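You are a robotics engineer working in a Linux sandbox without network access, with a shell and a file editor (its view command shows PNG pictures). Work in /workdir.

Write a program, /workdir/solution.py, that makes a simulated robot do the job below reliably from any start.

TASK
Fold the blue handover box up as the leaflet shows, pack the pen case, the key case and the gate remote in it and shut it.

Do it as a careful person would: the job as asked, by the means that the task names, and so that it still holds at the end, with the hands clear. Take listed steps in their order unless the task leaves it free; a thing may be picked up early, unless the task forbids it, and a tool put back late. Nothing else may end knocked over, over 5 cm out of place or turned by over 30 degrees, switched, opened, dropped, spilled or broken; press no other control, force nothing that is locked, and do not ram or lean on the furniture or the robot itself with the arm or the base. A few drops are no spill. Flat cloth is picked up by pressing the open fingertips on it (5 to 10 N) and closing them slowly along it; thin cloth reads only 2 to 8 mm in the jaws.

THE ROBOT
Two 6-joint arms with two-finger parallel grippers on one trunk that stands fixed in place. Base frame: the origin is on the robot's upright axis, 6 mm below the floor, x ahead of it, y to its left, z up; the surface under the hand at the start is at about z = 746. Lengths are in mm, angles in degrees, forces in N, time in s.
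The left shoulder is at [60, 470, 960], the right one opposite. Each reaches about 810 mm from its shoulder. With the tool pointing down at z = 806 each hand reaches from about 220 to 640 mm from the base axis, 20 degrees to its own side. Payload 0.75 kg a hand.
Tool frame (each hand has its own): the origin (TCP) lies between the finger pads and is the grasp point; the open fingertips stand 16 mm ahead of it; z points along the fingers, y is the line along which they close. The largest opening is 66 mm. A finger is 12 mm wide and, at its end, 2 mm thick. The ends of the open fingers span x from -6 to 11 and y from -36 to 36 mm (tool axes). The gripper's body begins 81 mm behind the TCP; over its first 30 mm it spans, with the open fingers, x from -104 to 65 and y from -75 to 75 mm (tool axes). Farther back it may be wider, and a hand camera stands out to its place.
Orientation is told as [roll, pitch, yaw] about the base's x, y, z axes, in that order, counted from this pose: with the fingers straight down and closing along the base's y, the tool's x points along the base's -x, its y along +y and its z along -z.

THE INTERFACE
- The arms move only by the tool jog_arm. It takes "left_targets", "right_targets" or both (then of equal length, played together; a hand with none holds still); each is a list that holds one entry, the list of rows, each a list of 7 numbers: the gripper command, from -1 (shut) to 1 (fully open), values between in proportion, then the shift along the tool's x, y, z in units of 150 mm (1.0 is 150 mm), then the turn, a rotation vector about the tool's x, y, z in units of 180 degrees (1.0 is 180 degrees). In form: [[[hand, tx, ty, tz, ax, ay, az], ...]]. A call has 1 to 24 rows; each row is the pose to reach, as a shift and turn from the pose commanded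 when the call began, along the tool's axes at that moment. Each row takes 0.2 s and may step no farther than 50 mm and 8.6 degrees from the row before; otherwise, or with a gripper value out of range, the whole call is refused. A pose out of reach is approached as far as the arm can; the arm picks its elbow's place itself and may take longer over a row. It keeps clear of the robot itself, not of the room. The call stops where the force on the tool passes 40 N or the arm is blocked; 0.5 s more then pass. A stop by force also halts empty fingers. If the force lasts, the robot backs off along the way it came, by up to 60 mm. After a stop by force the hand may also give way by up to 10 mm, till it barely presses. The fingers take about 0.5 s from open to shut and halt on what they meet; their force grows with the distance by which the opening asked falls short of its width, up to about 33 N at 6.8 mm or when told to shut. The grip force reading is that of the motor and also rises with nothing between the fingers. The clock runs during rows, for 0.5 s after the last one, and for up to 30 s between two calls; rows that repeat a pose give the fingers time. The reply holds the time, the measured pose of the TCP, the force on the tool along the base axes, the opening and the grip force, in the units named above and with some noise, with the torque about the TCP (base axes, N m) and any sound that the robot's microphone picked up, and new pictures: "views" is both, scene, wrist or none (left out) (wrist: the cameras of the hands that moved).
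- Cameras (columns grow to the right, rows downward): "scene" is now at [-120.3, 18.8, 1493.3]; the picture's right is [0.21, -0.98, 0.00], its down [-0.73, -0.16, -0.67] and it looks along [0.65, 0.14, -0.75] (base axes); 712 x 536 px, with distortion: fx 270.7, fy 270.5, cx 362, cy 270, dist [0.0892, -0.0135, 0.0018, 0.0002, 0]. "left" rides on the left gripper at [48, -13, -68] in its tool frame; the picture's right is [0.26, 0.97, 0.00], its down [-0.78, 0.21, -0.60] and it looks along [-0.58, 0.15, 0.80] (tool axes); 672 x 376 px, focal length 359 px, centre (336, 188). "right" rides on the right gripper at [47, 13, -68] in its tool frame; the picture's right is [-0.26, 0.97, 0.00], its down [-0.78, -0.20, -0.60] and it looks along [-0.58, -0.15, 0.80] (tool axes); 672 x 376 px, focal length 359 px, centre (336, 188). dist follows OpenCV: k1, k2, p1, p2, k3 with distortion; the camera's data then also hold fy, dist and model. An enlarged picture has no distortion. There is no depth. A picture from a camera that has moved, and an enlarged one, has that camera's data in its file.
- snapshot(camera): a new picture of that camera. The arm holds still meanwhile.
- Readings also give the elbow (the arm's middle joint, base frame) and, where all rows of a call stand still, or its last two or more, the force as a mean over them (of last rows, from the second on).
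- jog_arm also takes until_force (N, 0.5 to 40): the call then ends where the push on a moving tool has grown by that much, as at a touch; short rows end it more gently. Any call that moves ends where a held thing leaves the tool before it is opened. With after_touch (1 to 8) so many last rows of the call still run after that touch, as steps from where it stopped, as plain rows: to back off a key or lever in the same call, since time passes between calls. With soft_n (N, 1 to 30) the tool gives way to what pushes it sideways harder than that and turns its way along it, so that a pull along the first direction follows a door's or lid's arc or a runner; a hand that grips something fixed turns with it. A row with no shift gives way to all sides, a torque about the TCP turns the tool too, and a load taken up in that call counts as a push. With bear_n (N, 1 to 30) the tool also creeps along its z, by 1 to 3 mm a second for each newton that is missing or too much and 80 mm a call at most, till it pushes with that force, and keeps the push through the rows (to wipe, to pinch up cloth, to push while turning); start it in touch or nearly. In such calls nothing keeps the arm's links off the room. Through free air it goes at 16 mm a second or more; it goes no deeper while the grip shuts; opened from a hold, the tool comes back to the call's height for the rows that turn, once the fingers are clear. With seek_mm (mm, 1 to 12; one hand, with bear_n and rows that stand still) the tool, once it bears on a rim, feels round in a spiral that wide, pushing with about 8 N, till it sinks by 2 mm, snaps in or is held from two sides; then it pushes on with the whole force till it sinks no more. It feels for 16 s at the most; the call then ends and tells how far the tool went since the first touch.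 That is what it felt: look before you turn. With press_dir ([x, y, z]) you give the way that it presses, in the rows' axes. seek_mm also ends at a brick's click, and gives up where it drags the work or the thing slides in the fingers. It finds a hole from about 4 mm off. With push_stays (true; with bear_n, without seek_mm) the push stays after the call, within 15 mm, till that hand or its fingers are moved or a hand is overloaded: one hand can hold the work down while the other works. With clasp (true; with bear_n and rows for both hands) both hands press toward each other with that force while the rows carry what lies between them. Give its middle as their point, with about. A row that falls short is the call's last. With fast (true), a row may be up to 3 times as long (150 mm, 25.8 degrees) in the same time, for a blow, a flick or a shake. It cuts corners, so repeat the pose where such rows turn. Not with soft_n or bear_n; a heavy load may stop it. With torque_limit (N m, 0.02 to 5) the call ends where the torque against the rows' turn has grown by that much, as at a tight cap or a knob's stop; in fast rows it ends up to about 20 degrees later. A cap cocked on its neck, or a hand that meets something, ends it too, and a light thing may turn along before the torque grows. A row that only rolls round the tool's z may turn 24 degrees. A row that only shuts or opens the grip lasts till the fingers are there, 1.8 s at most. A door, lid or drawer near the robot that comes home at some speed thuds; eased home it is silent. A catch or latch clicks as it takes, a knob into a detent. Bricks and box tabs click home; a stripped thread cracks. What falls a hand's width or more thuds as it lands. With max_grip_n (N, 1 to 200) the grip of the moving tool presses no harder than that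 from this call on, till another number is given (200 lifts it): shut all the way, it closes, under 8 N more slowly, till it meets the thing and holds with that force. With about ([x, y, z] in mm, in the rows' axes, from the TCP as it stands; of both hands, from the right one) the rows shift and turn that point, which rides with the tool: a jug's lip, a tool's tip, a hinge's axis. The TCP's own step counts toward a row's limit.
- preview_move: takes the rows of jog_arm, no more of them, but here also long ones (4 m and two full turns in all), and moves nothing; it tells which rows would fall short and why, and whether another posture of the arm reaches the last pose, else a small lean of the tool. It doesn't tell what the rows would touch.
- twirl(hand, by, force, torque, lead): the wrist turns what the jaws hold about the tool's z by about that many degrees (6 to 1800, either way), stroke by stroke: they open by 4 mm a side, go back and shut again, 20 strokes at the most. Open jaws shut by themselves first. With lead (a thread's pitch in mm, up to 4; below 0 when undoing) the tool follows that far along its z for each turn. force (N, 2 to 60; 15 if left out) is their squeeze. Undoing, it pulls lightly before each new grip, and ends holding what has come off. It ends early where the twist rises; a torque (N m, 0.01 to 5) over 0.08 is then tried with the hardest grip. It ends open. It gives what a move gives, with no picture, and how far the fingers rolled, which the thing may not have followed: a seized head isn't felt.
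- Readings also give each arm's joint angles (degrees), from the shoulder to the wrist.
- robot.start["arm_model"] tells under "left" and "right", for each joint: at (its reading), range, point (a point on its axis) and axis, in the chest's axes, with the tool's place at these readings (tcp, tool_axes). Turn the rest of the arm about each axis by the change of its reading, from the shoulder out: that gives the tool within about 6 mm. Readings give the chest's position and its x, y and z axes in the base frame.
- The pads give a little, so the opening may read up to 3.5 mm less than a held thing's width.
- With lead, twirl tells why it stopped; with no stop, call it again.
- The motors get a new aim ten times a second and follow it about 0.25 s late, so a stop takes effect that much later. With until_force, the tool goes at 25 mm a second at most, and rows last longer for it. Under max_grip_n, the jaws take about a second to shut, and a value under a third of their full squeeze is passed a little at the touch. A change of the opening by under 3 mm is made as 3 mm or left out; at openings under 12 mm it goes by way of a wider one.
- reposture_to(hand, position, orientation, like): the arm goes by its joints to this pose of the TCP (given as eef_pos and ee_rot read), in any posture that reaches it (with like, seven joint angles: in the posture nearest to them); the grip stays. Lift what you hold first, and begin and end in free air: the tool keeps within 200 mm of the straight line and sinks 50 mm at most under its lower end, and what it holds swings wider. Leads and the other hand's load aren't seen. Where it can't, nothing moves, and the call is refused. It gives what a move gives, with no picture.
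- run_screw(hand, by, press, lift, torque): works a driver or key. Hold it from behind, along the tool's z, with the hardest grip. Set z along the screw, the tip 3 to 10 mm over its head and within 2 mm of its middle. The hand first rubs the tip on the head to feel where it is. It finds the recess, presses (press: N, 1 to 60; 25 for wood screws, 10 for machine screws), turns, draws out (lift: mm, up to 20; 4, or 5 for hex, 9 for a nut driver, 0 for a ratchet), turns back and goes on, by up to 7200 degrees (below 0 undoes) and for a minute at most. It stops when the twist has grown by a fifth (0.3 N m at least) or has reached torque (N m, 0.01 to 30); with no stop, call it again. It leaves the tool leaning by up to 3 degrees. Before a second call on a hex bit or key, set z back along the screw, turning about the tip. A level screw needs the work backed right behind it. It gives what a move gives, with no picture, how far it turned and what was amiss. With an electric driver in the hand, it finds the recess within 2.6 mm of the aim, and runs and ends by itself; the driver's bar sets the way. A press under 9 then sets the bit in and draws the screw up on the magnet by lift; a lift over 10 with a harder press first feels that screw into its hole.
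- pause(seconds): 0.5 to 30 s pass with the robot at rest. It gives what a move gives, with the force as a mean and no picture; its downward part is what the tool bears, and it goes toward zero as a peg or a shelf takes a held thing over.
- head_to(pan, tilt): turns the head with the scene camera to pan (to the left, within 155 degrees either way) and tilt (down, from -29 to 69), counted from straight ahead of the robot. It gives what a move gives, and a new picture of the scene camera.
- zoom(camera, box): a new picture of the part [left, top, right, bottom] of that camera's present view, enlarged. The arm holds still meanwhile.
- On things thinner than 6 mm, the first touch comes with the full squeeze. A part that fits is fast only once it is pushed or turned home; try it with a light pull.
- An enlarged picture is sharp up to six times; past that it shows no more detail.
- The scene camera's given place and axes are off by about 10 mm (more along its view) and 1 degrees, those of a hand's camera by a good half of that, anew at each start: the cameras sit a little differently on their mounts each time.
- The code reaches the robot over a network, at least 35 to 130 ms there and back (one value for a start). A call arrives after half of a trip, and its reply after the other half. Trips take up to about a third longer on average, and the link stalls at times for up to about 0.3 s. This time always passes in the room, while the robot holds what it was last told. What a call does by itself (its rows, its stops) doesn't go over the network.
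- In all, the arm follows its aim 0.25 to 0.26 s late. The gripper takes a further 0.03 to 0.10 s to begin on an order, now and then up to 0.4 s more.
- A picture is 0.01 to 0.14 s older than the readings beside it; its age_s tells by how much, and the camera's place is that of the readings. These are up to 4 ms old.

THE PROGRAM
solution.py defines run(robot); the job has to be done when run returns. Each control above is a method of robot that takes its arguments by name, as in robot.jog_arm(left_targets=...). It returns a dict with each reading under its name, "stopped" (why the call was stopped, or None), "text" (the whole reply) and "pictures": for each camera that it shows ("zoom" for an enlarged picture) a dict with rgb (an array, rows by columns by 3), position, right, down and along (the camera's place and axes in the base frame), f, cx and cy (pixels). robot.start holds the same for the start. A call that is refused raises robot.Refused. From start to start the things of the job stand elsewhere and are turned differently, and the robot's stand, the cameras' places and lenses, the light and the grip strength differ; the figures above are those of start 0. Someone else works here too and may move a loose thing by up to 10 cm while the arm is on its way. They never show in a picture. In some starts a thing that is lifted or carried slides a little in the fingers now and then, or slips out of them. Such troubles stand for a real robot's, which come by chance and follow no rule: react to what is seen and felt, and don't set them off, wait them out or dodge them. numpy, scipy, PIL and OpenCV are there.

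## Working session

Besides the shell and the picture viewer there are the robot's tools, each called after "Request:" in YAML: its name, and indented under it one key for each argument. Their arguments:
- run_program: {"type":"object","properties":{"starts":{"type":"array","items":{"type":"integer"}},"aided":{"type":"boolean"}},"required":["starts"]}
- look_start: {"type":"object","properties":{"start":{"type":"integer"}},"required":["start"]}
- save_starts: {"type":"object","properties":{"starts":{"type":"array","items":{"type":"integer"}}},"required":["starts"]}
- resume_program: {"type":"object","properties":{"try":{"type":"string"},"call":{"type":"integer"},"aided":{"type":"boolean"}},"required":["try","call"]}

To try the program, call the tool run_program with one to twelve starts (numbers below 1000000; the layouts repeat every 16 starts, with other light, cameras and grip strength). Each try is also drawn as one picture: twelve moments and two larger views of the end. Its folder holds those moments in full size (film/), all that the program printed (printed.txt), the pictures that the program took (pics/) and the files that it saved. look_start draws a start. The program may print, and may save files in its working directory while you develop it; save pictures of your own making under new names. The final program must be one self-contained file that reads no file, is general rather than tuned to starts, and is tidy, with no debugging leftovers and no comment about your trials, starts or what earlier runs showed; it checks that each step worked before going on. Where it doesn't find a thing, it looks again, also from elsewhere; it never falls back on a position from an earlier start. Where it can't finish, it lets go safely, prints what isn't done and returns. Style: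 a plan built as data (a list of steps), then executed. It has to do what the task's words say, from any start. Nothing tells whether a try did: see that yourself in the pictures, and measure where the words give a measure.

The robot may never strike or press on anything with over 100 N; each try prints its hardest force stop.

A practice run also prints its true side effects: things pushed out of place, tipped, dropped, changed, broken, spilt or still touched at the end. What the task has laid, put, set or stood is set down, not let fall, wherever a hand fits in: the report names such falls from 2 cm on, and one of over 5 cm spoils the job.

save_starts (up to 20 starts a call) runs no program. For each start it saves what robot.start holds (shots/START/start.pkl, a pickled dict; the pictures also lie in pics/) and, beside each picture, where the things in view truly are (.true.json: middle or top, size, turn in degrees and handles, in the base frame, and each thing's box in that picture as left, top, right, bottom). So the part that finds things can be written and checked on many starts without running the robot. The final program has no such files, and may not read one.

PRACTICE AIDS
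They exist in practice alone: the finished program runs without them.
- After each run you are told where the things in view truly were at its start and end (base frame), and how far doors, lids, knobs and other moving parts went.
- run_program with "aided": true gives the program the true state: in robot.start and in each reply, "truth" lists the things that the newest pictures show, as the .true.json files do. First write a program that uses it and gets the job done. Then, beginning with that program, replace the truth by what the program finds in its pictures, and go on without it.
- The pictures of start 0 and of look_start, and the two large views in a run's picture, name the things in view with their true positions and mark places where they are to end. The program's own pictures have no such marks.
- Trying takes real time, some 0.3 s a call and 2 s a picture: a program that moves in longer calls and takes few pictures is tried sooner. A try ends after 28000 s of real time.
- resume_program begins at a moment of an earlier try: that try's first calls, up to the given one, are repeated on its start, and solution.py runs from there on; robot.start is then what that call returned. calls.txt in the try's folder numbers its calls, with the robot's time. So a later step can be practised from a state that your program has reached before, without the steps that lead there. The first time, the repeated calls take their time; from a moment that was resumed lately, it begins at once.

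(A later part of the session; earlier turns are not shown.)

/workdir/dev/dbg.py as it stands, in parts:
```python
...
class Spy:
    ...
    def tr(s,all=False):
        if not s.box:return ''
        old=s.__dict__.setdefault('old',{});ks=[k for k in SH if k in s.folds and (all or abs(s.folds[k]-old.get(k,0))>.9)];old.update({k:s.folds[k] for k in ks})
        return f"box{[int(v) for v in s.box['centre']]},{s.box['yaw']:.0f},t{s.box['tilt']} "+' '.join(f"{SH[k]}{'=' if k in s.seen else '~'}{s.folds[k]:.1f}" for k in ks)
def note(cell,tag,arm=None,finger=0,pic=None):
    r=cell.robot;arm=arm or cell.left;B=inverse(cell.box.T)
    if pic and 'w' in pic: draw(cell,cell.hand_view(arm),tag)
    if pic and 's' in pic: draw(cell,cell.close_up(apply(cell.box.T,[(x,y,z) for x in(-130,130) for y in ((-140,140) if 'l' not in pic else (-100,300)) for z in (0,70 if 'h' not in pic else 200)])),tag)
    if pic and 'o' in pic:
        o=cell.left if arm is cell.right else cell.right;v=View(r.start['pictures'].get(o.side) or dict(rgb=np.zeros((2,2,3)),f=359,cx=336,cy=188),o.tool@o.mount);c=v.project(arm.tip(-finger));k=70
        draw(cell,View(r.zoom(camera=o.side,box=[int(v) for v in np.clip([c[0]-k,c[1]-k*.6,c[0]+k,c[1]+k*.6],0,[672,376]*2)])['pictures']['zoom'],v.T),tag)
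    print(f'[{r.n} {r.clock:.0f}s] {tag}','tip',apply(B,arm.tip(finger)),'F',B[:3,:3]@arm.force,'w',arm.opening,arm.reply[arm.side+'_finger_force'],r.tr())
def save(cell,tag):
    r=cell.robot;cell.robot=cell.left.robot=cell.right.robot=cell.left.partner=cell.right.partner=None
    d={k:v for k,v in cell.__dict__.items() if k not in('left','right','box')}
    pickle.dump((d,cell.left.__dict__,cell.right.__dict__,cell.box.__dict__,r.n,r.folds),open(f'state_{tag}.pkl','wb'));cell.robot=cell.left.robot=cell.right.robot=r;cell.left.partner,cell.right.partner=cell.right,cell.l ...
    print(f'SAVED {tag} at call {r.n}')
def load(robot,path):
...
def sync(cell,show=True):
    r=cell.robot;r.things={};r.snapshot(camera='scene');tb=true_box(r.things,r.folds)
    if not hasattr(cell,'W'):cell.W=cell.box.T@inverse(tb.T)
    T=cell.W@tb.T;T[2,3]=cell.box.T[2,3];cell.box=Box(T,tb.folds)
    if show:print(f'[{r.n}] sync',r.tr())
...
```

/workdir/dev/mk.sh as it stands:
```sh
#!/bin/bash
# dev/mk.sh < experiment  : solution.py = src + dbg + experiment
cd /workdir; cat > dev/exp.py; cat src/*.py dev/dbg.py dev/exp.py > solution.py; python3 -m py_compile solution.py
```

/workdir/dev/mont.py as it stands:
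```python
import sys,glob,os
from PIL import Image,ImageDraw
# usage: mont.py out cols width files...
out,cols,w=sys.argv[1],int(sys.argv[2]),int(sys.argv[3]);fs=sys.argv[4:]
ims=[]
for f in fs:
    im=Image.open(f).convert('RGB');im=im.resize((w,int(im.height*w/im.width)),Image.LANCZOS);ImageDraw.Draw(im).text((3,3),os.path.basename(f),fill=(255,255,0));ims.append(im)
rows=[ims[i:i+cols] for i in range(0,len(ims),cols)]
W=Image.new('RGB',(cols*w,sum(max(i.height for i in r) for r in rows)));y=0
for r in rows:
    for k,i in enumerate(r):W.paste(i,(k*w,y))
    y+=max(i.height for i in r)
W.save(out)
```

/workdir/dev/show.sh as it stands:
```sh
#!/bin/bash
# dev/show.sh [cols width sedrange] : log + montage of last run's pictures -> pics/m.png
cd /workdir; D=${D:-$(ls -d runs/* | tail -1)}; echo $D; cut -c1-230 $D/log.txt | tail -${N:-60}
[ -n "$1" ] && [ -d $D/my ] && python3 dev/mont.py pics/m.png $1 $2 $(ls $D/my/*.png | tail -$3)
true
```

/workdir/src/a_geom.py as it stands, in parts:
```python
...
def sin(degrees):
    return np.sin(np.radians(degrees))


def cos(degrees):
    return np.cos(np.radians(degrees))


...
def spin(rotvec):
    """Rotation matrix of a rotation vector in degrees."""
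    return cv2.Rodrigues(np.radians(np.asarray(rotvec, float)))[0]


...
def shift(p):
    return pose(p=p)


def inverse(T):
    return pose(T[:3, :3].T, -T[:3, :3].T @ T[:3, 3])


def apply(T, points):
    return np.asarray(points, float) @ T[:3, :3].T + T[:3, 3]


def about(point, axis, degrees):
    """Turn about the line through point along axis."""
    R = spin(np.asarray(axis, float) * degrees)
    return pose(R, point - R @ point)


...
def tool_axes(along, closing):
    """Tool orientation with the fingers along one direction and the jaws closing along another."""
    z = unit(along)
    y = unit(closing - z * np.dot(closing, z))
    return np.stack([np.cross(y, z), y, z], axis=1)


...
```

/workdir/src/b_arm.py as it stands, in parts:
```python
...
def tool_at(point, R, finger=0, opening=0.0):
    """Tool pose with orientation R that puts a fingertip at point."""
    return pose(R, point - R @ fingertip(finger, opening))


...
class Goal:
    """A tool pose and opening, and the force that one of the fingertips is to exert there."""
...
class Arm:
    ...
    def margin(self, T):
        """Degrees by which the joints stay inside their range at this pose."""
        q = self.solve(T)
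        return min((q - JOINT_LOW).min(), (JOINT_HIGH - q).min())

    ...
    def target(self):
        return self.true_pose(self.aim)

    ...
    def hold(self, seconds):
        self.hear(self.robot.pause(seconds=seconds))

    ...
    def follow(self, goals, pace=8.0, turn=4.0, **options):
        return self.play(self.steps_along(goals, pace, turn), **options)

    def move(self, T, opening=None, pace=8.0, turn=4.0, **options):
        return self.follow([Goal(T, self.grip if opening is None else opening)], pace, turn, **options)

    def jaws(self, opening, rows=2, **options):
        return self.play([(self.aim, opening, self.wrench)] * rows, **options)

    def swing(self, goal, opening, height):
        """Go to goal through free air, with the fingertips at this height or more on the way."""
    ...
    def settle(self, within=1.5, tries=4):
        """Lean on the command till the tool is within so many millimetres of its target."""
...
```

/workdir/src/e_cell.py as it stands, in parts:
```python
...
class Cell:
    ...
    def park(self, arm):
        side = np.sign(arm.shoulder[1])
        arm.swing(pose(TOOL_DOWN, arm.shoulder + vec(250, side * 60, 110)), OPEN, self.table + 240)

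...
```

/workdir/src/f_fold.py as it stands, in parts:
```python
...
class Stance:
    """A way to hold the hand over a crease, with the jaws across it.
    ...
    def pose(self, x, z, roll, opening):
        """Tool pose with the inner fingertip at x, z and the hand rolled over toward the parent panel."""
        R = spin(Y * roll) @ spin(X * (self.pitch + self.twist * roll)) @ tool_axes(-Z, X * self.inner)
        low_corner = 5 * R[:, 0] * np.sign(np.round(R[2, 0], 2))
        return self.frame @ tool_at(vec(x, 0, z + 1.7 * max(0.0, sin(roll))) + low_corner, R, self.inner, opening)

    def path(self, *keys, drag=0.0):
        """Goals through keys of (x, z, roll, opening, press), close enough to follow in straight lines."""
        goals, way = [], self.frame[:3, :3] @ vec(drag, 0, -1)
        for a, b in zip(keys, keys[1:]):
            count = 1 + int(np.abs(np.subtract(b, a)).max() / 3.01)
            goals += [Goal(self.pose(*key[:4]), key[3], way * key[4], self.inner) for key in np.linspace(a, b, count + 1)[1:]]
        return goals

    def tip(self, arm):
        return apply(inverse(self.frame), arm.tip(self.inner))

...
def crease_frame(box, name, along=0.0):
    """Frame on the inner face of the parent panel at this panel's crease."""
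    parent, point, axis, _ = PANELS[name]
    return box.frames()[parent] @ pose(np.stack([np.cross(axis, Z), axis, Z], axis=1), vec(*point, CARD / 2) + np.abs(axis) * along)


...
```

Request:
resume_program:
  try: "070_start0"
  call: 636
  aided: true

```text
start 0: the program ran to its end; ended at 1859 s after 62 calls; force stops 5, the hardest at 53 N; side effects: keybox front is still touched; keybox inner is still touched; picture: runs/075_start0/film.png
truly, at the start (base frame, mm): blue handover box middle [463.0, 194.0, 748.0], turned -6.0 degrees; pen case middle [538.0, -149.0, 761.0], turned -81.0 degrees; blue handover box inside top [464.0, 196.0, 749.0], turned -6.0 degrees; key case middle [408.0, -139.0, 761.0], turned -78.0 degrees; gate remote middle [477.0, -176.0, 760.0], turned -90.0 degrees; blue handover box left front ear middle [333.0, 103.0, 748.0], turned to -0.0 degrees (shut 90.0, open 0.0); blue handover box left side middle [344.0, 207.0, 748.0], turned to 0.0 degrees (shut 90.0, open 0.0); handover goods tray middle [475.0, -156.0, 751.0], turned -83.0 degrees; blue handover box front wall middle [452.0, 90.0, 748.0], turned to -0.0 degrees (shut 90.0, open 0.0); blue handover box wall top middle [449.0, 61.0, 748.0], turned to -0.0 degrees (shut 90.0, open 0.0); blue handover box left back ear middle [356.0, 311.0, 748.0], turned to 0.0 degrees (shut 90.0, open 0.0); blue handover box inner wall middle [446.0, 33.0, 748.0], turned to -0.0 degrees (shut 90.0, open 0.0); blue handover box back wall middle [475.0, 298.0, 748.0], turned to -0.0 degrees (shut 90.0, open 0.0); blue handover box right front ear middle [571.0, 77.0, 748.0], turned to -0.0 degrees (shut 90.0, open 0.0); blue handover box right side middle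 [582.0, 181.0, 748.0], turned to 0.0 degrees (shut 90.0, open 0.0); blue handover box left lid wing middle [377.0, 412.0, 748.0], turned to 0.0 degrees (shut 90.0, open 0.0)
truly, at the end (base frame, mm): blue handover box middle [405.0, 60.0, 748.0], turned -3.0 degrees; key case middle [409.0, -141.0, 761.0], turned -78.0 degrees; gate remote middle [478.0, -178.0, 760.0], turned -90.0 degrees; blue handover box inner wall middle [401.0, -13.0, 774.0], turned to 89.8 degrees (shut 90.0, open 0.0); blue handover box front wall middle [400.0, -19.0, 774.0], turned to 89.8 degrees (shut 90.0, open 0.0); blue handover box wall top middle [401.0, -16.0, 799.0], turned to 90.7 degrees (shut 90.0, open 0.0); blue handover box left front ear middle [336.0, -12.0, 774.0], turned to 89.6 degrees (shut 90.0, open 0.0); blue handover box lid flap middle [418.0, 269.0, 901.0], turned to 87.2 degrees (shut 90.0, open 0.0); blue handover box right side middle [499.0, 54.0, 774.0], turned to 89.3 degrees (shut 90.0, open 0.0); blue handover box lid middle [415.0, 229.0, 834.0], turned to 0.4 degrees (shut 90.0, open 0.0); blue handover box right lid wing middle [504.0, 213.0, 850.0], turned to 90.1 degrees (shut 90.0, open 0.0); handover goods tray middle [475.0, -159.0, 751.0], turned -83.0 degrees; blue handover box back wall middle [411.0, 157.0, 766.0], turned to 43.1 degrees (shut 90.0, open 0.0); handover box leaflet middle [829.0, 181.0, 879.0], turned -79.0 degrees
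truly, parts that move: blue handover box left front ear turns from 90 (shut) to 0 (open) degrees: -0 at the start, -0 to 89.6 on the way, 89.6 at the end; blue handover box left side turns from 90 (shut) to 0 (open) degrees: 0 at the start, 0 to 89.5 on the way, 89.3 at the end; blue handover box front wall turns from 90 (shut) to 0 (open) degrees: -0 at the start, -0 to 90 on the way, 89.8 at the end; blue handover box wall top turns from 90 (shut) to 0 (open) degrees: -0 at the start, -0 to 92.2 on the way, 90.7 at the end; blue handover box left back ear turns from 90 (shut) to 0 (open) degrees: 0 at the start, 0 to 90 on the way, 86 at the end; blue handover box inner wall turns from 90 (shut) to 0 (open) degrees: -0 at the start, -0 to 89.8 on the way, 89.8 at the end; blue handover box back wall turns from 90 (shut) to 0 (open) degrees: -0 at the start, -0 to 90.5 on the way, 43.1 at the end; blue handover box right front ear turns from 90 (shut) to 0 (open) degrees: -0 at the start, -0 to -0 on the way, -0 at the end
```

```bash
cd /workdir && dev/show.sh
```

```text
runs/075_start0
[651] sync box[484, 100, 748],17,t0 L~89.3 R~89.3 LF~89.6 RF~89.5 LB~85.4 RB~85.6 F~89.4 T~90.6 I~88.5 B~3.6 flap=73.1 LW=79.4 RW=78.9
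box[484, 100, 748],17,t0 L~89.3 R~89.3 LF~89.6 RF~89.5 LB~85.4 RB~85.6 F~89.4 T~90.6 I~88.5 B~3.6 lid=-0.7 flap=73.1 LW=79.4 RW=78.9
SAVED w at call 651
[-0.4 14.  -6.7 23.7 -5.6 -5.8]
[656 1692s] pressed 0.6 tip [ 45.6 212.3   2.3] F [-0.2 -0.8 18.6] w 66.0 0.1 box[484, 100, 753],17,t4 
[659 1708s] over 33.7 tip [ 47.7 213.6   2.9] F [ 5.3 -0.6 13. ] w 22.1 0.0 box[484, 100, 753],17,t4 RW=151.1
[663] sync box[483, 99, 748],17,t0 RW=90.1
[25.9 25.9 13.2 12.6 20.2 19. ]
[669 1729s] pressed -0.1 tip [-42.4 212.6   2.2] F [ 3.1 -1.2 15.2] w 65.7 0.9 box[483, 100, 753],17,t4 
[672 1746s] over 33.9 tip [-48.7 213.4   3. ] F [-4.3  0.2 16.7] w 19.1 0.1 box[483, 100, 753],17,t4 LW=154.3
[676] sync box[487, 100, 748],17,t0 LW=92.0
SAVED w2 at call 676
[24.5 23.7 18.5 17.4 13.2 13.9]
[679 1765s] pressed 0.3 tip [ -0.7 234.7   2. ] F [-3.   1.5 24.5] w 64.7 0.0 box[487, 100, 754],17,t4 
[682 1781s] over 34.2 tip [ -0.7 237.1   2.8] F [ 1.3  2.6 19.6] w 23.1 0.1 box[487, 100, 754],17,t4 flap=147.5
[686] sync box[487, 99, 748],17,t0 flap=87.7
[ 1.4  8.1 10.8]
[696] sync box[405, 63, 748],-3,t0 I=89.8
SAVED x at call 696
[-10.2  34.9 -10.3  27.6 -10.5  31.1 -10.6  13.2 -10.2  25.8]
[704 1847s] up tip [  2.5  50.7 176.7] F [-4.4  4.   0.9] w 65.0 0.5 box[405, 60, 748],-3,t0 LB=90.0 B=90.5 lid=11.1
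[708] sync box[405, 60, 748],-3,t0 LB=86.0 B~58.7 lid=0.4
box[405, 60, 748],-3,t0 L=89.3 R=89.3 LF~89.6 RF~89.5 LB=86.0 RB~85.6 F=89.8 T=90.7 I=89.8 B~58.7 lid=0.4 flap=87.2 LW=91.9 RW=90.1
SAVED y at call 708
```

```bash
cd /workdir && dev/mk.sh <<'E'
def pick(arm,frame,K,pitches,inners=(1,-1)):
  S=[Stance(frame,p,i) for p in pitches for i in inners]
  M=[min(arm.margin(g.T) for g in s.path(*K)[::3]) for s in S];print(np.array(M))
  return S[int(np.argmax(np.minimum(M,6)))]
def outer(xo,zo,r,w,p=0):return (xo+w*cos(r),zo-w*sin(r),r,w,p)
@experiment
def run(robot):
  cell=load(robot,'075_start0/state_y.pkl');a,b=cell.left,cell.right;robot.tr()
  b.follow([Goal(b.tool,0)]*2);b.jaws(28,3);b.move(b.target@shift(-Z*70));sync(cell)
  K=[(3,66,-38,0,0),(3,58,-38,0,0),(3,53,-38,0,0),(3,53,-38,0,14)];H=outer(3,53,-22,9,14)
  sb=pick(b,crease_frame(cell.box,'front',-10),K+[H],(-15,-25,-35,-45),(1,))
  b.move(sb.pose(*K[0][:4]),0);b.settle(1);b.follow(sb.path(*K));note(cell,'stop',b)
  def arc(F,r=177):return outer(-r*cos(F)-1.5*sin(F),max(6,r*sin(F)-1.5),-45,66)
  def lid(L,r=125,p=0,w=0):return outer(r*sin(L)-1.5*cos(L),50+r*cos(L)+1.5*sin(L),-45,w,p)
  sa=Stance(crease_frame(cell.box,'back',0),0,-1)
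  a.move(sa.pose(*arc(35)[:4]))
  a.follow(sa.path(*[arc(F) for F in range(35,90,10)],lid(0,w=66),lid(10,w=66),lid(20,w=66),lid(30,w=66),lid(40,w=66),lid(40,w=0),lid(50),lid(58))[::2]);note(cell,'58',a,-sa.inner,'sh');save(cell,'z')
  def go(*Ls):
    a.follow(sa.path(*[lid(L) for L in Ls]));print(a.reply.get('heard',''),end='');note(cell,f'lid{Ls[-1]}',a,-sa.inner,'s')
  go(58,66)
  b.follow(sb.path(K[-1],H));b.hold(1);note(cell,'horn',b,1)
  go(66,72);go(72,78)
  b.follow(sb.path(H,K[-1]));go(78,84);go(84,90)
  a.follow([Goal(a.target,0,-Z*12)]*3);print(a.reply.get('heard',''));a.hold(8);note(cell,'held',a,-sa.inner,'s');save(cell,'z2')
  a.move(shift(Z*120+Y*60)@a.target,pace=4);a.hold(3);note(cell,'off',a,-sa.inner,'sh');print(robot.tr(1))
E
```

```text
(no output)
```

Request:
resume_program:
  try: "075_start0"
  call: 708
  aided: true

```text
refused: call: 1 to 698 in that try
```

```bash
cd /workdir && dev/show.sh 4 400 8
```

```text
runs/075_start0
[651] sync box[484, 100, 748],17,t0 L~89.3 R~89.3 LF~89.6 RF~89.5 LB~85.4 RB~85.6 F~89.4 T~90.6 I~88.5 B~3.6 flap=73.1 LW=79.4 RW=78.9
box[484, 100, 748],17,t0 L~89.3 R~89.3 LF~89.6 RF~89.5 LB~85.4 RB~85.6 F~89.4 T~90.6 I~88.5 B~3.6 lid=-0.7 flap=73.1 LW=79.4 RW=78.9
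SAVED w at call 651
[-0.4 14.  -6.7 23.7 -5.6 -5.8]
[656 1692s] pressed 0.6 tip [ 45.6 212.3   2.3] F [-0.2 -0.8 18.6] w 66.0 0.1 box[484, 100, 753],17,t4 
[659 1708s] over 33.7 tip [ 47.7 213.6   2.9] F [ 5.3 -0.6 13. ] w 22.1 0.0 box[484, 100, 753],17,t4 RW=151.1
[663] sync box[483, 99, 748],17,t0 RW=90.1
[25.9 25.9 13.2 12.6 20.2 19. ]
[669 1729s] pressed -0.1 tip [-42.4 212.6   2.2] F [ 3.1 -1.2 15.2] w 65.7 0.9 box[483, 100, 753],17,t4 
[672 1746s] over 33.9 tip [-48.7 213.4   3. ] F [-4.3  0.2 16.7] w 19.1 0.1 box[483, 100, 753],17,t4 LW=154.3
[676] sync box[487, 100, 748],17,t0 LW=92.0
SAVED w2 at call 676
[24.5 23.7 18.5 17.4 13.2 13.9]
[679 1765s] pressed 0.3 tip [ -0.7 234.7   2. ] F [-3.   1.5 24.5] w 64.7 0.0 box[487, 100, 754],17,t4 
[682 1781s] over 34.2 tip [ -0.7 237.1   2.8] F [ 1.3  2.6 19.6] w 23.1 0.1 box[487, 100, 754],17,t4 flap=147.5
[686] sync box[487, 99, 748],17,t0 flap=87.7
[ 1.4  8.1 10.8]
[696] sync box[405, 63, 748],-3,t0 I=89.8
SAVED x at call 696
[-10.2  34.9 -10.3  27.6 -10.5  31.1 -10.6  13.2 -10.2  25.8]
[704 1847s] up tip [  2.5  50.7 176.7] F [-4.4  4.   0.9] w 65.0 0.5 box[405, 60, 748],-3,t0 LB=90.0 B=90.5 lid=11.1
[708] sync box[405, 60, 748],-3,t0 LB=86.0 B~58.7 lid=0.4
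box[405, 60, 748],-3,t0 L=89.3 R=89.3 LF~89.6 RF~89.5 LB=86.0 RB~85.6 F=89.8 T=90.7 I=89.8 B~58.7 lid=0.4 flap=87.2 LW=91.9 RW=90.1
SAVED y at call 708
```

```bash
cd /workdir && python3 - <<'E'
import pickle,glob
for f in glob.glob('runs/075_start0/state_*.pkl'):
    s=list(pickle.load(open(f,'rb')));s[4]-=11;pickle.dump(tuple(s),open(f,'wb'));print(f,s[4])
E
```

```text
runs/075_start0/state_x.pkl 685
runs/075_start0/state_y.pkl 697
runs/075_start0/state_w2.pkl 665
runs/075_start0/state_w.pkl 640
```

Request:
resume_program:
  try: "075_start0"
  call: 697
  aided: true

```text
start 0: the program ran to its end; ended at 1928 s after 37 calls; force stops 1, the hardest at 43 N; side effects: keybox front is still touched; keybox roll is still touched; picture: runs/076_start0/film.png
truly, at the start (base frame, mm): blue handover box middle [463.0, 194.0, 748.0], turned -6.0 degrees; pen case middle [538.0, -149.0, 761.0], turned -81.0 degrees; blue handover box inside top [464.0, 196.0, 749.0], turned -6.0 degrees; key case middle [408.0, -139.0, 761.0], turned -78.0 degrees; gate remote middle [477.0, -176.0, 760.0], turned -90.0 degrees; blue handover box left front ear middle [333.0, 103.0, 748.0], turned to -0.0 degrees (shut 90.0, open 0.0); blue handover box left side middle [344.0, 207.0, 748.0], turned to 0.0 degrees (shut 90.0, open 0.0); handover goods tray middle [475.0, -156.0, 751.0], turned -83.0 degrees; blue handover box front wall middle [452.0, 90.0, 748.0], turned to -0.0 degrees (shut 90.0, open 0.0); blue handover box wall top middle [449.0, 61.0, 748.0], turned to -0.0 degrees (shut 90.0, open 0.0); blue handover box left back ear middle [356.0, 311.0, 748.0], turned to 0.0 degrees (shut 90.0, open 0.0); blue handover box inner wall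 middle [446.0, 33.0, 748.0], turned to -0.0 degrees (shut 90.0, open 0.0); blue handover box back wall middle [475.0, 298.0, 748.0], turned to -0.0 degrees (shut 90.0, open 0.0); blue handover box right front ear middle [571.0, 77.0, 748.0], turned to -0.0 degrees (shut 90.0, open 0.0); blue handover box right side middle [582.0, 181.0, 748.0], turned to 0.0 degrees (shut 90.0, open 0.0); blue handover box left lid wing middle [377.0, 412.0, 748.0], turned to 0.0 degrees (shut 90.0, open 0.0)
truly, at the end (base frame, mm): blue handover box middle [414.0, 52.0, 748.0], turned -6.0 degrees; pen case middle [539.0, -151.0, 761.0], turned -81.0 degrees; blue handover box inside top [414.0, 54.0, 749.0], turned -6.0 degrees; key case middle [409.0, -141.0, 761.0], turned -78.0 degrees; gate remote middle [478.0, -178.0, 760.0], turned -90.0 degrees; blue handover box wall top middle [406.0, -22.0, 799.0], turned to 93.5 degrees (shut 90.0, open 0.0); blue handover box front wall middle [406.0, -26.0, 774.0], turned to 90.5 degrees (shut 90.0, open 0.0); blue handover box inner wall middle [407.0, -19.0, 773.0], turned to 85.6 degrees (shut 90.0, open 0.0); blue handover box lid flap middle [421.0, 127.0, 935.0], turned to 83.1 degrees (shut 90.0, open 0.0); blue handover box left front ear middle [342.0, -16.0, 774.0], turned to 90.7 degrees (shut 90.0, open 0.0); blue handover box left side middle [320.0, 62.0, 774.0], turned to 89.7 degrees (shut 90.0, open 0.0); blue handover box lid middle [424.0, 156.0, 861.0], turned to 45.6 degrees (shut 90.0, open 0.0); blue handover box right side middle [508.0, 43.0, 774.0], turned to 89.7 degrees (shut 90.0, open 0.0); blue handover box left lid wing middle [334.0, 145.0, 862.0], turned to 91.5 degrees (shut 90.0, open 0.0);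 blue handover box right lid wing middle [511.0, 127.0, 862.0], turned to 89.7 degrees (shut 90.0, open 0.0); handover goods tray middle [475.0, -159.0, 751.0], turned -83.0 degrees
truly, parts that move: blue handover box left front ear turns from 90 (shut) to 0 (open) degrees: -0 at the start, -0 to 90.8 on the way, 90.7 at the end; blue handover box left side turns from 90 (shut) to 0 (open) degrees: 0 at the start, 0 to 89.7 on the way, 89.7 at the end; blue handover box front wall turns from 90 (shut) to 0 (open) degrees: -0 at the start, -0 to 90.6 on the way, 90.5 at the end; blue handover box wall top turns from 90 (shut) to 0 (open) degrees: -0 at the start, -0 to 93.6 on the way, 93.5 at the end; blue handover box left back ear turns from 90 (shut) to 0 (open) degrees: 0 at the start, 0 to 90 on the way, 90 at the end; blue handover box inner wall turns from 90 (shut) to 0 (open) degrees: -0 at the start, -0 to 89.8 on the way, 85.6 at the end; blue handover box back wall turns from 90 (shut) to 0 (open) degrees: -0 at the start, -0 to 90.6 on the way, 85.9 at the end; blue handover box right front ear turns from 90 (shut) to 0 (open) degrees: -0 at the start, -0 to -0 on the way, -0 at the end
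```

```bash
cd /workdir && dev/show.sh 4 400 8
```

```text
runs/076_start0
[701] sync box[405, 59, 748],-4,t0 T=89.5
[-3.4 -9.8 -6.2 -4.5]
[707 1872s] stop tip [ -6.7 -78.4  53.9] F [ 1.4  0.7 11.3] w 0.0 25.1 box[405, 59, 750],-4,t1 
[712 1887s] 58 tip [  0.8 -24.6 123.3] F [-3.5  3.6  2.3] w 0.0 25.4 box[405, 58, 748],-4,t0 LB~90.0 RB=90.0 B=90.5 lid=55.4
SAVED z at call 712
[714 1889s] lid66 tip [  1.  -34.5 104.7] F [-5.5  3.2  2.5] w 0.0 26.0 box[405, 58, 748],-4,t0 lid=65.2
[716 1893s] horn tip [ -7.6 -75.5  53.3] F [-2.5 -6.  10.3] w 8.6 0.8 box[405, 58, 748],-4,t0 flap=94.8
[718 1895s] lid72 tip [  1.8 -39.7  93.1] F [-3.7  3.2  2.5] w 0.0 25.1 box[405, 58, 748],-4,t0 lid=71.1
[720 1896s] lid78 tip [  3.4 -43.6  90.7] F [-11.5  12.   16.5] w 0.0 25.4 box[405, 58, 750],-4,t1 T=90.4 I=88.8 lid=72.4 flap=96.7
[723 1900s] lid84 tip [  6.6 -48.4  89.9] F [-10.4  13.9  20.9] w 0.0 25.7 box[408, 56, 752],-5,t3 T=92.0 I=87.2
  TXT 724 stopped in row 5 (left hand): the force on the tool passed its limit at 43 N (the readings are from after the stop); the commanded pose is now the measured one
[726 1904s] lid90 tip [ 11.2 -52.6  92.5] F [ 3.6 -1.   0. ] w 0.0 0.0 box[414, 52, 748],-6,t0 LF=90.8 T=93.5 I=85.6 flap=88.7

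[729 1914s] held tip [ 11.  -48.3  89.9] F [ 0.5  1.2 14.3] w 0.0 0.1 box[414, 52, 748],-6,t0 B=85.9 lid=77.9 flap=82.9
SAVED z2 at call 729
[733 1926s] off tip [  6.6   6.  209.6] F [ 0.6 -1.4 -3.6] w 0.0 0.1 box[414, 52, 748],-6,t0 lid=45.6
box[414, 52, 748],-6,t0 L=89.7 R=89.7 LF=90.7 RF~89.5 LB~90.0 RB~90.1 F=90.5 T=93.5 I=85.6 B~85.9 lid=45.6 flap=83.2 LW=91.5 RW=89.7
```

```bash
cd /workdir && dev/mk.sh <<'E'
def outer(xo,zo,r,w,p=0):return (xo+w*cos(r),zo-w*sin(r),r,w,p)
@experiment
def run(robot):
  cell=load(robot,'076_start0/state_z.pkl');a,b=cell.left,cell.right;robot.tr()
  sb=Stance(crease_frame(cell.box,'front',-10),-15,1)
  def lid(L,r=125,p=0,w=0):return outer(r*sin(L)-1.5*cos(L),50+r*cos(L)+1.5*sin(L),-45,w,p)
  sa=Stance(crease_frame(cell.box,'back',0),0,-1)
  def go(*Ls):
    a.follow(sa.path(*[lid(L) for L in Ls]));print(a.reply.get('heard',''),end='');note(cell,f'lid{Ls[-1]}',a,-sa.inner,'s')
  go(58,67)
  b.move(sb.pose(3,58,-36,0),0);b.move(sb.pose(6,57,-30,0),0);b.settle(1);note(cell,'hover',b,1)
  b.follow(sb.path((6,57,-30,0,0),(6,53,-30,0,0),(6,53,-30,0,14)));note(cell,'anch',b,1)
  b.follow(sb.path((6,53,-30,0,14),outer(6,53,-22,9,14),drag=.35));b.hold(1);note(cell,'horn',b,1)
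  go(67,72);go(72,76)
  if robot.folds['lid']<74:return
  b.move(sb.pose(0,57,-36,0),0);b.follow(sb.path((2,57,-36,0,0),(2,53,-36,0,0),(2,53,-36,0,10)));go(76,84);go(84,90)
  a.follow([Goal(a.target,0,-Z*12)]*3);print(a.reply.get('heard',''));a.hold(8);note(cell,'held',a,-sa.inner,'s');save(cell,'z2')
  a.move(shift(Z*120+Y*60)@a.target,pace=4);a.hold(3);note(cell,'off',a,-sa.inner,'sh');print(robot.tr(1))
E
```

```text
(no output)
```

Request:
resume_program:
  try: "076_start0"
  call: 712
  aided: true

```text
start 0: the program ran to its end; ended at 1932 s after 25 calls; force stops 0; side effects: keybox flap is still touched; keybox roll is still touched; picture: runs/077_start0/film.png
truly, at the start (base frame, mm): blue handover box middle [463.0, 194.0, 748.0], turned -6.0 degrees; pen case middle [538.0, -149.0, 761.0], turned -81.0 degrees; blue handover box inside top [464.0, 196.0, 749.0], turned -6.0 degrees; key case middle [408.0, -139.0, 761.0], turned -78.0 degrees; gate remote middle [477.0, -176.0, 760.0], turned -90.0 degrees; blue handover box left front ear middle [333.0, 103.0, 748.0], turned to -0.0 degrees (shut 90.0, open 0.0); blue handover box left side middle [344.0, 207.0, 748.0], turned to 0.0 degrees (shut 90.0, open 0.0); handover goods tray middle [475.0, -156.0, 751.0], turned -83.0 degrees; blue handover box front wall middle [452.0, 90.0, 748.0], turned to -0.0 degrees (shut 90.0, open 0.0); blue handover box wall top middle [449.0, 61.0, 748.0], turned to -0.0 degrees (shut 90.0, open 0.0); blue handover box left back ear middle [356.0, 311.0, 748.0], turned to 0.0 degrees (shut 90.0, open 0.0); blue handover box inner wall middle [446.0, 33.0, 748.0], turned to -0.0 degrees (shut 90.0, open 0.0); blue handover box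 back wall middle [475.0, 298.0, 748.0], turned to -0.0 degrees (shut 90.0, open 0.0); blue handover box right front ear middle [571.0, 77.0, 748.0], turned to -0.0 degrees (shut 90.0, open 0.0); blue handover box right side middle [582.0, 181.0, 748.0], turned to 0.0 degrees (shut 90.0, open 0.0); blue handover box left lid wing middle [377.0, 412.0, 748.0], turned to 0.0 degrees (shut 90.0, open 0.0)
truly, at the end (base frame, mm): blue handover box middle [406.0, 49.0, 748.0], turned -7.0 degrees; pen case middle [539.0, -151.0, 761.0], turned -81.0 degrees; key case middle [409.0, -141.0, 761.0], turned -78.0 degrees; gate remote middle [478.0, -178.0, 760.0], turned -90.0 degrees; blue handover box wall top middle [397.0, -26.0, 799.0], turned to 91.1 degrees (shut 90.0, open 0.0); blue handover box lid flap middle [399.0, -14.0, 817.0], turned to 94.3 degrees (shut 90.0, open 0.0); blue handover box front wall middle [397.0, -29.0, 774.0], turned to 89.4 degrees (shut 90.0, open 0.0); blue handover box inner wall middle [398.0, -22.0, 774.0], turned to 88.1 degrees (shut 90.0, open 0.0); blue handover box left front ear middle [333.0, -18.0, 774.0], turned to 89.6 degrees (shut 90.0, open 0.0); blue handover box right front ear middle [462.0, -34.0, 774.0], turned to 89.6 degrees (shut 90.0, open 0.0); blue handover box lid middle [408.0, 60.0, 818.0], turned to 78.8 degrees (shut 90.0, open 0.0); blue handover box left lid wing middle [318.0, 63.0, 800.0], turned to 91.3 degrees (shut 90.0, open 0.0); blue handover box right lid wing middle [496.0, 41.0, 800.0], turned to 89.4 degrees (shut 90.0, open 0.0); blue handover box left side middle [313.0, 61.0, 774.0], turned to 89.6 degrees (shut 90.0, open 0.0); blue handover box right side middle [500.0, 38.0, 774.0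], turned to 89.6 degrees (shut 90.0, open 0.0); blue handover box back wall middle [416.0, 130.0, 774.0], turned to 86.1 degrees (shut 90.0, open 0.0)
truly, parts that move: blue handover box left front ear turns from 90 (shut) to 0 (open) degrees: -0 at the start, -0 to 89.6 on the way, 89.6 at the end; blue handover box left side turns from 90 (shut) to 0 (open) degrees: 0 at the start, 0 to 89.6 on the way, 89.6 at the end; blue handover box front wall turns from 90 (shut) to 0 (open) degrees: -0 at the start, -0 to 89.8 on the way, 89.4 at the end; blue handover box wall top turns from 90 (shut) to 0 (open) degrees: -0 at the start, -0 to 91.1 on the way, 91.1 at the end; blue handover box left back ear turns from 90 (shut) to 0 (open) degrees: 0 at the start, 0 to 86 on the way, 86 at the end; blue handover box inner wall turns from 90 (shut) to 0 (open) degrees: -0 at the start, -0 to 89.8 on the way, 88.1 at the end; blue handover box back wall turns from 90 (shut) to 0 (open) degrees: -0 at the start, -0 to 90.5 on the way, 86.1 at the end; blue handover box right front ear turns from 90 (shut) to 0 (open) degrees: -0 at the start, -0 to 89.6 on the way, 89.6 at the end
```

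```bash
cd /workdir && dev/show.sh 4 400 8
```

```text
runs/077_start0
[714 1889s] lid67 tip [  0.8 -35.7 102.7] F [-4.2  4.3  2.6] w 0.0 26.2 box[405, 58, 748],-4,t0 lid=66.2
[716 1892s] hover tip [ -5.2 -72.9  60. ] F [-2.3 -5.8  1.4] w 0.0 25.8 box[407, 57, 748],-4,t0 flap=95.2
[717 1894s] anch tip [ -8.  -73.5  52. ] F [1.2 2.2 7.5] w 0.0 25.7 box[407, 56, 748],-4,t0 
[719 1897s] horn tip [-11.  -67.5  54. ] F [ 0.5 -5.4  7.8] w 8.9 0.0 box[406, 50, 748],-5,t0 lid=70.3 flap=110.1
[721 1898s] lid72 tip [  3.4 -38.3  97.3] F [-6.9  9.2  9.2] w 0.0 25.9 box[406, 50, 748],-5,t0 lid=73.5
[723 1900s] lid76 tip [  5.1 -40.7  92.9] F [-10.3  12.4  13.5] w 0.0 24.9 box[407, 50, 748],-6,t0 T=91.1 I=88.1 lid=75.4 flap=105.3
[727 1905s] lid84 tip [  1.7 -45.3  67.1] F [-3.6  3.   3.2] w 0.0 25.2 box[406, 49, 748],-7,t0 lid=86.4 flap=91.5
[729 1907s] lid90 tip [  1.3 -46.9  54.8] F [-2.4  2.9  2.5] w 0.0 25.5 box[406, 49, 748],-7,t0 lid=91.4 flap=88.3

[732 1917s] held tip [ -0.2 -43.6  48.6] F [ 0.3 -0.8 12.5] w 0.0 25.6 box[406, 49, 748],-7,t0 lid=93.8 flap=87.2
SAVED z2 at call 732
[736 1929s] off tip [ -5.1  13.8 170.5] F [ 4.3 -2.6 -2.3] w 0.0 26.0 box[406, 49, 748],-7,t0 B~86.4 lid=79.2 flap=94.0
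box[406, 49, 748],-7,t0 L=89.6 R=89.6 LF=89.6 RF=89.6 LB~90.0 RB~90.0 F=89.5 T=91.1 I=88.1 B~86.4 lid=79.2 flap=94.0 LW=91.3 RW=89.4
```

```bash
cd /workdir
dev/mk.sh <<'E'
def pick(arm,frame,K,pitches,inners=(1,-1)):
  S=[Stance(frame,p,i) for p in pitches for i in inners]
  M=[min(arm.margin(g.T) for g in s.path(*K)[::3]) for s in S];print(np.array(M))
  return S[int(np.argmax(np.minimum(M,6)))]
def outer(xo,zo,r,w,p=0):return (xo+w*cos(r),zo-w*sin(r),r,w,p)
@experiment
def run(robot):
  cell=load(robot,'075_start0/state_w2.pkl');a,b=cell.left,cell.right;robot.tr()
  cell.park(a)
  K=[(7.5+10,62,0,28,0),(7.5+10,14,0,28,0)]
  sb=pick(b,crease_frame(cell.box,'front',-10),K,(-25,-35,-45),(1,))
  b.swing(sb.pose(*K[0][:4]),28,cell.table+90);b.settle(2);b.follow(sb.path(*K));b.jaws(0,4,max_grip_n=200)
  hold=inverse(cell.box.T)@b.target;low=pose(spin(Z*-3),(410,90,cell.box.T[2,3]))@hold
  b.follow([Goal(shift(Z*8)@b.target,0),Goal(shift(Z*8)@low,0),Goal(low,0)]);b.settle(2);sync(cell);save(cell,'x')
  def arc(F,r=180):return outer(-r*cos(F)-1.5*sin(F),max(6,r*sin(F)-1.5),-45,66)
  K=[outer(-232,6,-45,66),arc(0,183),arc(5),*[arc(F) for F in range(20,101,10)]]
  sa=pick(a,crease_frame(cell.box,'back',0),K,(0,10,-10,20,-20))
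  a.swing(sa.pose(*K[0][:4]),66,cell.table+100);a.settle(2)
  b.move(shift(Z*16)@about(b.tip(),cell.box.T[:3,0],2)@low,pace=5,turn=1)
  a.follow(sa.path(*K[:3]))
  b.follow([Goal(low,0,-Z*8)],pace=4,turn=1)
  a.follow(sa.path(*K[2:])[::2]);a.hold(8);note(cell,'up',a,-sa.inner)
  a.follow(sa.path(*K[:4:-1])[::2]);a.move(a.target@shift(-Z*70))
  b.follow([Goal(b.tool,0)]*2);b.jaws(28,3);b.move(b.target@shift(-Z*70));sync(cell);print(robot.tr(1));save(cell,'y')
  K=[(4,66,-38,0,0),(4,58,-38,0,0),(4,53,-38,0,0),(4,53,-38,0,14)]
  sb=pick(b,crease_frame(cell.box,'front',-10),K,(-15,-25,-35,-45),(1,))
  b.move(sb.pose(*K[0][:4]),0);b.settle(1);b.follow(sb.path(*K));note(cell,'stop',b)
  def arc(F,r=175):return (-r*cos(F),r*sin(F),-45,0,0)
  def lid(L,r=124,roll=-45,w=0,p=0):return (r*sin(L)-1.5*cos(L),50+r*cos(L)+1.5*sin(L),roll,w,p)
  a.move(sa.pose(*arc(28,240)[:4]),0)
  a.follow(sa.path(arc(28,240),*[arc(F) for F in range(28,90,10)],*[lid(L) for L in range(0,41,10)],lid(50,115,-35),lid(60,90,-22),lid(66,52,-15))[::2]);note(cell,'66',a,sa.inner,'sh')
  a.follow(sa.path(lid(66,52,-15),lid(66,52,-15,66),lid(68,52,-36,66)));a.settle(1.5);note(cell,'V',a,sa.inner,'sh');save(cell,'z')
  b.follow([Goal(b.tool,0,-Z*8),Goal(b.tool,0)]);b.follow(sb.path((4,54,-38,0,0),(0,58,-42,0,0),(-30,60,-45,0,0),(-30,80,-45,0,0)));b.settle(1.5);note(cell,'ready',b,0,'sh');save(cell,'z1')
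  for x in(-30,-5,8):
    x1={-30:-5,-5:8,8:18}[x];b.follow([Goal(g.T,0,sb.frame[:3,0]*(0 if x<-9 else 5)) for g in sb.path((x,80,-45,0,0),(x1,80,-45,0,0))]);note(cell,f'push{x1}',b,0,'s')
  save(cell,'z2')
E
```

```text
(no output)
```

Request:
resume_program:
  try: "075_start0"
  call: 665
  aided: true

```text
start 0: the program ran to its end; ended at 1872 s after 48 calls; force stops 1, the hardest at 41 N; side effects: keybox lid is still touched; picture: runs/078_start0/film.png
truly, at the start (base frame, mm): blue handover box middle [463.0, 194.0, 748.0], turned -6.0 degrees; pen case middle [538.0, -149.0, 761.0], turned -81.0 degrees; blue handover box inside top [464.0, 196.0, 749.0], turned -6.0 degrees; key case middle [408.0, -139.0, 761.0], turned -78.0 degrees; gate remote middle [477.0, -176.0, 760.0], turned -90.0 degrees; blue handover box left front ear middle [333.0, 103.0, 748.0], turned to -0.0 degrees (shut 90.0, open 0.0); blue handover box left side middle [344.0, 207.0, 748.0], turned to 0.0 degrees (shut 90.0, open 0.0); handover goods tray middle [475.0, -156.0, 751.0], turned -83.0 degrees; blue handover box front wall middle [452.0, 90.0, 748.0], turned to -0.0 degrees (shut 90.0, open 0.0); blue handover box wall top middle [449.0, 61.0, 748.0], turned to -0.0 degrees (shut 90.0, open 0.0); blue handover box left back ear middle [356.0, 311.0, 748.0], turned to 0.0 degrees (shut 90.0, open 0.0); blue handover box inner wall middle [446.0, 33.0, 748.0], turned to -0.0 degrees (shut 90.0, open 0.0); blue handover box back wall middle [475.0, 298.0, 748.0], turned to -0.0 degrees (shut 90.0, open 0.0); blue handover box right front ear middle [571.0, 77.0, 748.0], turned to -0.0 degrees (shut 90.0, open 0.0); blue handover box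 right side middle [582.0, 181.0, 748.0], turned to 0.0 degrees (shut 90.0, open 0.0); blue handover box left lid wing middle [377.0, 412.0, 748.0], turned to 0.0 degrees (shut 90.0, open 0.0)
truly, at the end (base frame, mm): blue handover box middle [415.0, 106.0, 748.0], turned -4.0 degrees; pen case middle [539.0, -151.0, 761.0], turned -81.0 degrees; gate remote middle [478.0, -178.0, 760.0], turned -90.0 degrees; blue handover box wall top middle [410.0, 30.0, 799.0], turned to 89.3 degrees (shut 90.0, open 0.0); blue handover box lid middle [416.0, 126.0, 845.0], turned to 51.4 degrees (shut 90.0, open 0.0); blue handover box front wall middle [410.0, 27.0, 774.0], turned to 89.4 degrees (shut 90.0, open 0.0); blue handover box inner wall middle [410.0, 34.0, 774.0], turned to 89.9 degrees (shut 90.0, open 0.0); blue handover box back wall middle [419.0, 185.0, 774.0], turned to 90.5 degrees (shut 90.0, open 0.0); blue handover box left front ear middle [345.0, 34.0, 774.0], turned to 89.6 degrees (shut 90.0, open 0.0); blue handover box lid flap middle [411.0, 49.0, 883.0], turned to 59.8 degrees (shut 90.0, open 0.0); blue handover box left back ear middle [354.0, 186.0, 774.0], turned to 90.0 degrees (shut 90.0, open 0.0); blue handover box right lid wing middle [504.0, 106.0, 831.0], turned to 89.6 degrees (shut 90.0, open 0.0); blue handover box left lid wing middle [326.0, 117.0, 831.0], turned to 91.5 degrees (shut 90.0, open 0.0); blue handover box right side middle [509.0, 100.0, 774.0], turned to 89.3 degrees (shut 90.0, open 0.0); blue handover box left side middle [320.0, 112.0, 774.0], turned to 89.2 degrees (shut 90.0, open 0.0); handover goods tray middle [475.0, -159.0, 751.0], turned -83.0 degrees
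truly, parts that move: blue handover box left front ear turns from 90 (shut) to 0 (open) degrees: -0 at the start, -0 to 89.6 on the way, 89.6 at the end; blue handover box left side turns from 90 (shut) to 0 (open) degrees: 0 at the start, 0 to 89.3 on the way, 89.2 at the end; blue handover box front wall turns from 90 (shut) to 0 (open) degrees: -0 at the start, -0 to 90.5 on the way, 89.4 at the end; blue handover box wall top turns from 90 (shut) to 0 (open) degrees: -0 at the start, -0 to 90.7 on the way, 89.3 at the end; blue handover box left back ear turns from 90 (shut) to 0 (open) degrees: 0 at the start, 0 to 91.4 on the way, 90 at the end; blue handover box inner wall turns from 90 (shut) to 0 (open) degrees: -0 at the start, -0 to 90 on the way, 89.9 at the end; blue handover box back wall turns from 90 (shut) to 0 (open) degrees: -0 at the start, -0 to 90.6 on the way, 90.5 at the end; blue handover box right front ear turns from 90 (shut) to 0 (open) degrees: -0 at the start, -0 to -0 on the way, -0 at the end
```

```bash
cd /workdir && dev/show.sh 3 500 6
```

```text
runs/078_start0
[ 1.2  8.  10.7]
[680] sync box[414, 102, 748],-3,t0 I~90.0 lid=-1.0
SAVED x at call 680
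[ -7.6  33.6  -5.9  30.5  -9.   29.7  -2.6  16.4 -10.   24.6]
[688 1816s] up tip [  0.8  52.  176.3] F [-4.7  2.7 -0.5] w 65.0 0.5 box[413, 102, 749],-3,t0 LB=90.0 RB=90.0 B=90.5 lid=11.6 flap=71.8
[695] sync box[413, 106, 748],-3,t0 LB=86.0 RB=86.3 T=89.3 B=40.3 lid=-0.4
box[413, 106, 748],-3,t0 L=89.3 R=89.3 LF~89.6 RF~89.5 LB=86.0 RB=86.3 F=89.4 T=89.3 I~90.0 B=40.3 lid=-0.4 flap=71.8 LW=91.9 RW=90.1
SAVED y at call 695
[-0.1 -7.3  3.  -5.1]
[701 1840s] stop tip [ -6.2 -75.9  55.1] F [ 0.3 -1.1 13.7] w 0.0 25.4 box[413, 106, 748],-3,t0 
[706 1858s] 66 tip [ 4.5 18.9 90.2] F [-0.5 -1.9 17.4] w 0.0 25.1 box[413, 106, 748],-3,t0 LB=89.2 RB=89.2 B=83.8 lid=66.9 flap=60.7
  TXT 709 stopped in row 3 (left hand): the force on the tool passed its limit at 41 N (the readings are from after the stop); the commanded pose is now the measured one
[711 1868s] V tip [ 7.7 25.8 95. ] F [-1.1  1.4  4.6] w 65.3 0.0 box[414, 106, 748],-4,t0 B=90.5 lid=51.4 flap=59.8
SAVED z at call 711
ution.py", line 1070, in run
    b.follow([Goal(b.tool,0,-Z*8),Goal(b.tool,0)]);b.follow(sb.path((4,54,-38,0,0),(0,58,-42,0,0),(-30,60,-45,0,0),(-30,80,-45,0,0)));b.settle(1.5);note(cell,'ready',b,0,'sh');save(cell,'z1')
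                                                   ~~~~~~~~^^^^^^^^^^^^^^^^^^^^^^^^^^^^^^^^^^^^^^^^^^^^^^^^^^^^^^^^^^^^^^^^^^^^^^^^^^
  File "solution.py", line 355, in follow
    return self.play(self.steps_along(goals, pace, turn), **options)
                     ~~~~~~~~~~~~~~~~^^^^^^^^^^^^^^^^^^^
  File "solution.py", line 284, in steps_along
    raise Trouble(f"the {self.side} arm cannot reach its next pose")
<run_path>.Trouble: the right arm cannot reach its next pose
```

View /workdir/pics/m.png

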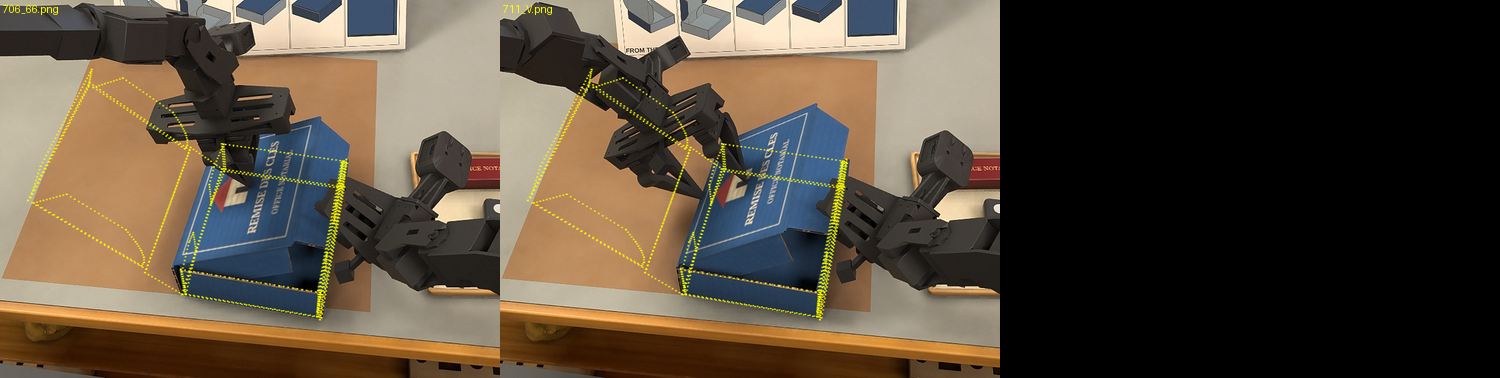

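```bash
cd /workdir && dev/mk.sh <<'E'
@experiment
def run(robot):
  cell=load(robot,'078_start0/state_z.pkl');a,b=cell.left,cell.right;robot.tr();sync(cell)
  sa=Stance(crease_frame(cell.box,'back',0),0,-1);Fr=crease_frame(cell.box,'front',0)
  def lid(L,r=124,roll=-45,w=0,p=0):return (r*sin(L)-1.5*cos(L),50+r*cos(L)+1.5*sin(L),roll,w,p)
  b.move(b.target@shift(-Z*60));note(cell,'gone',a,sa.inner)
  a.move(sa.pose(*lid(66,52,-28,66)[:4]),66,pace=2,turn=1);a.settle(1.5);note(cell,'V',a,sa.inner,'sh')
  Rs=[Fr[:3,:3]@spin(Y*r)@spin(X*p)@tool_axes(-Z,X)@spin(Z*y) for r in(-45,-50) for p in(0,-15,-30,15) for y in(0,30,-30,180)]
  M=[min(b.margin(tool_at(apply(Fr,(x,0,z)),R)) for x,z in((-35,80),(18,80),(14,56))) for R in Rs];print(np.array(M));R=Rs[int(np.argmax(np.minimum(M,8)))]
  P=lambda x,z:tool_at(apply(Fr,(x,0,z)),R)
  b.swing(P(-35,86),0,cell.table+110);b.settle(1.5);note(cell,'ready',b,0,'sh');save(cell,'z1')
  for x,z,f in((-10,86,2),(5,83,5),(18,80,7)):
    b.follow([Goal(P(x,z),0,Fr[:3,0]*f)]*2,pace=4);note(cell,f'push{x}',b,0,'s')
  save(cell,'z2')
  if robot.folds['flap']<97:return
  for L,z in((70,72),(74,64),(78,58)):
    b.follow([Goal(P(16,z),0,Fr[:3,0]*7)]*2,pace=4);a.move(sa.pose(*lid(L,52,-28+(L-66)*.8,66)[:4]),66,pace=2,turn=1);note(cell,f'down{L}',b,0,'s')
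  b.follow([Goal(P(5,60),0),Goal(P(-30,70),0)],pace=4);note(cell,'free',a,sa.inner)
  a.follow(sa.path(lid(78,52,-18,66),lid(90,52,-8,66),lid(90,52,-8,66,20)));print(a.reply.get('heard',''));a.hold(8);note(cell,'held',a,sa.inner,'s');save(cell,'z3')
  a.move(shift(Z*100+Y*30)@a.target,pace=3);a.hold(3);note(cell,'off',a,sa.inner,'sh');a.hold(20);sync(cell);print(robot.tr(1))
E
```

```text
(no output)
```

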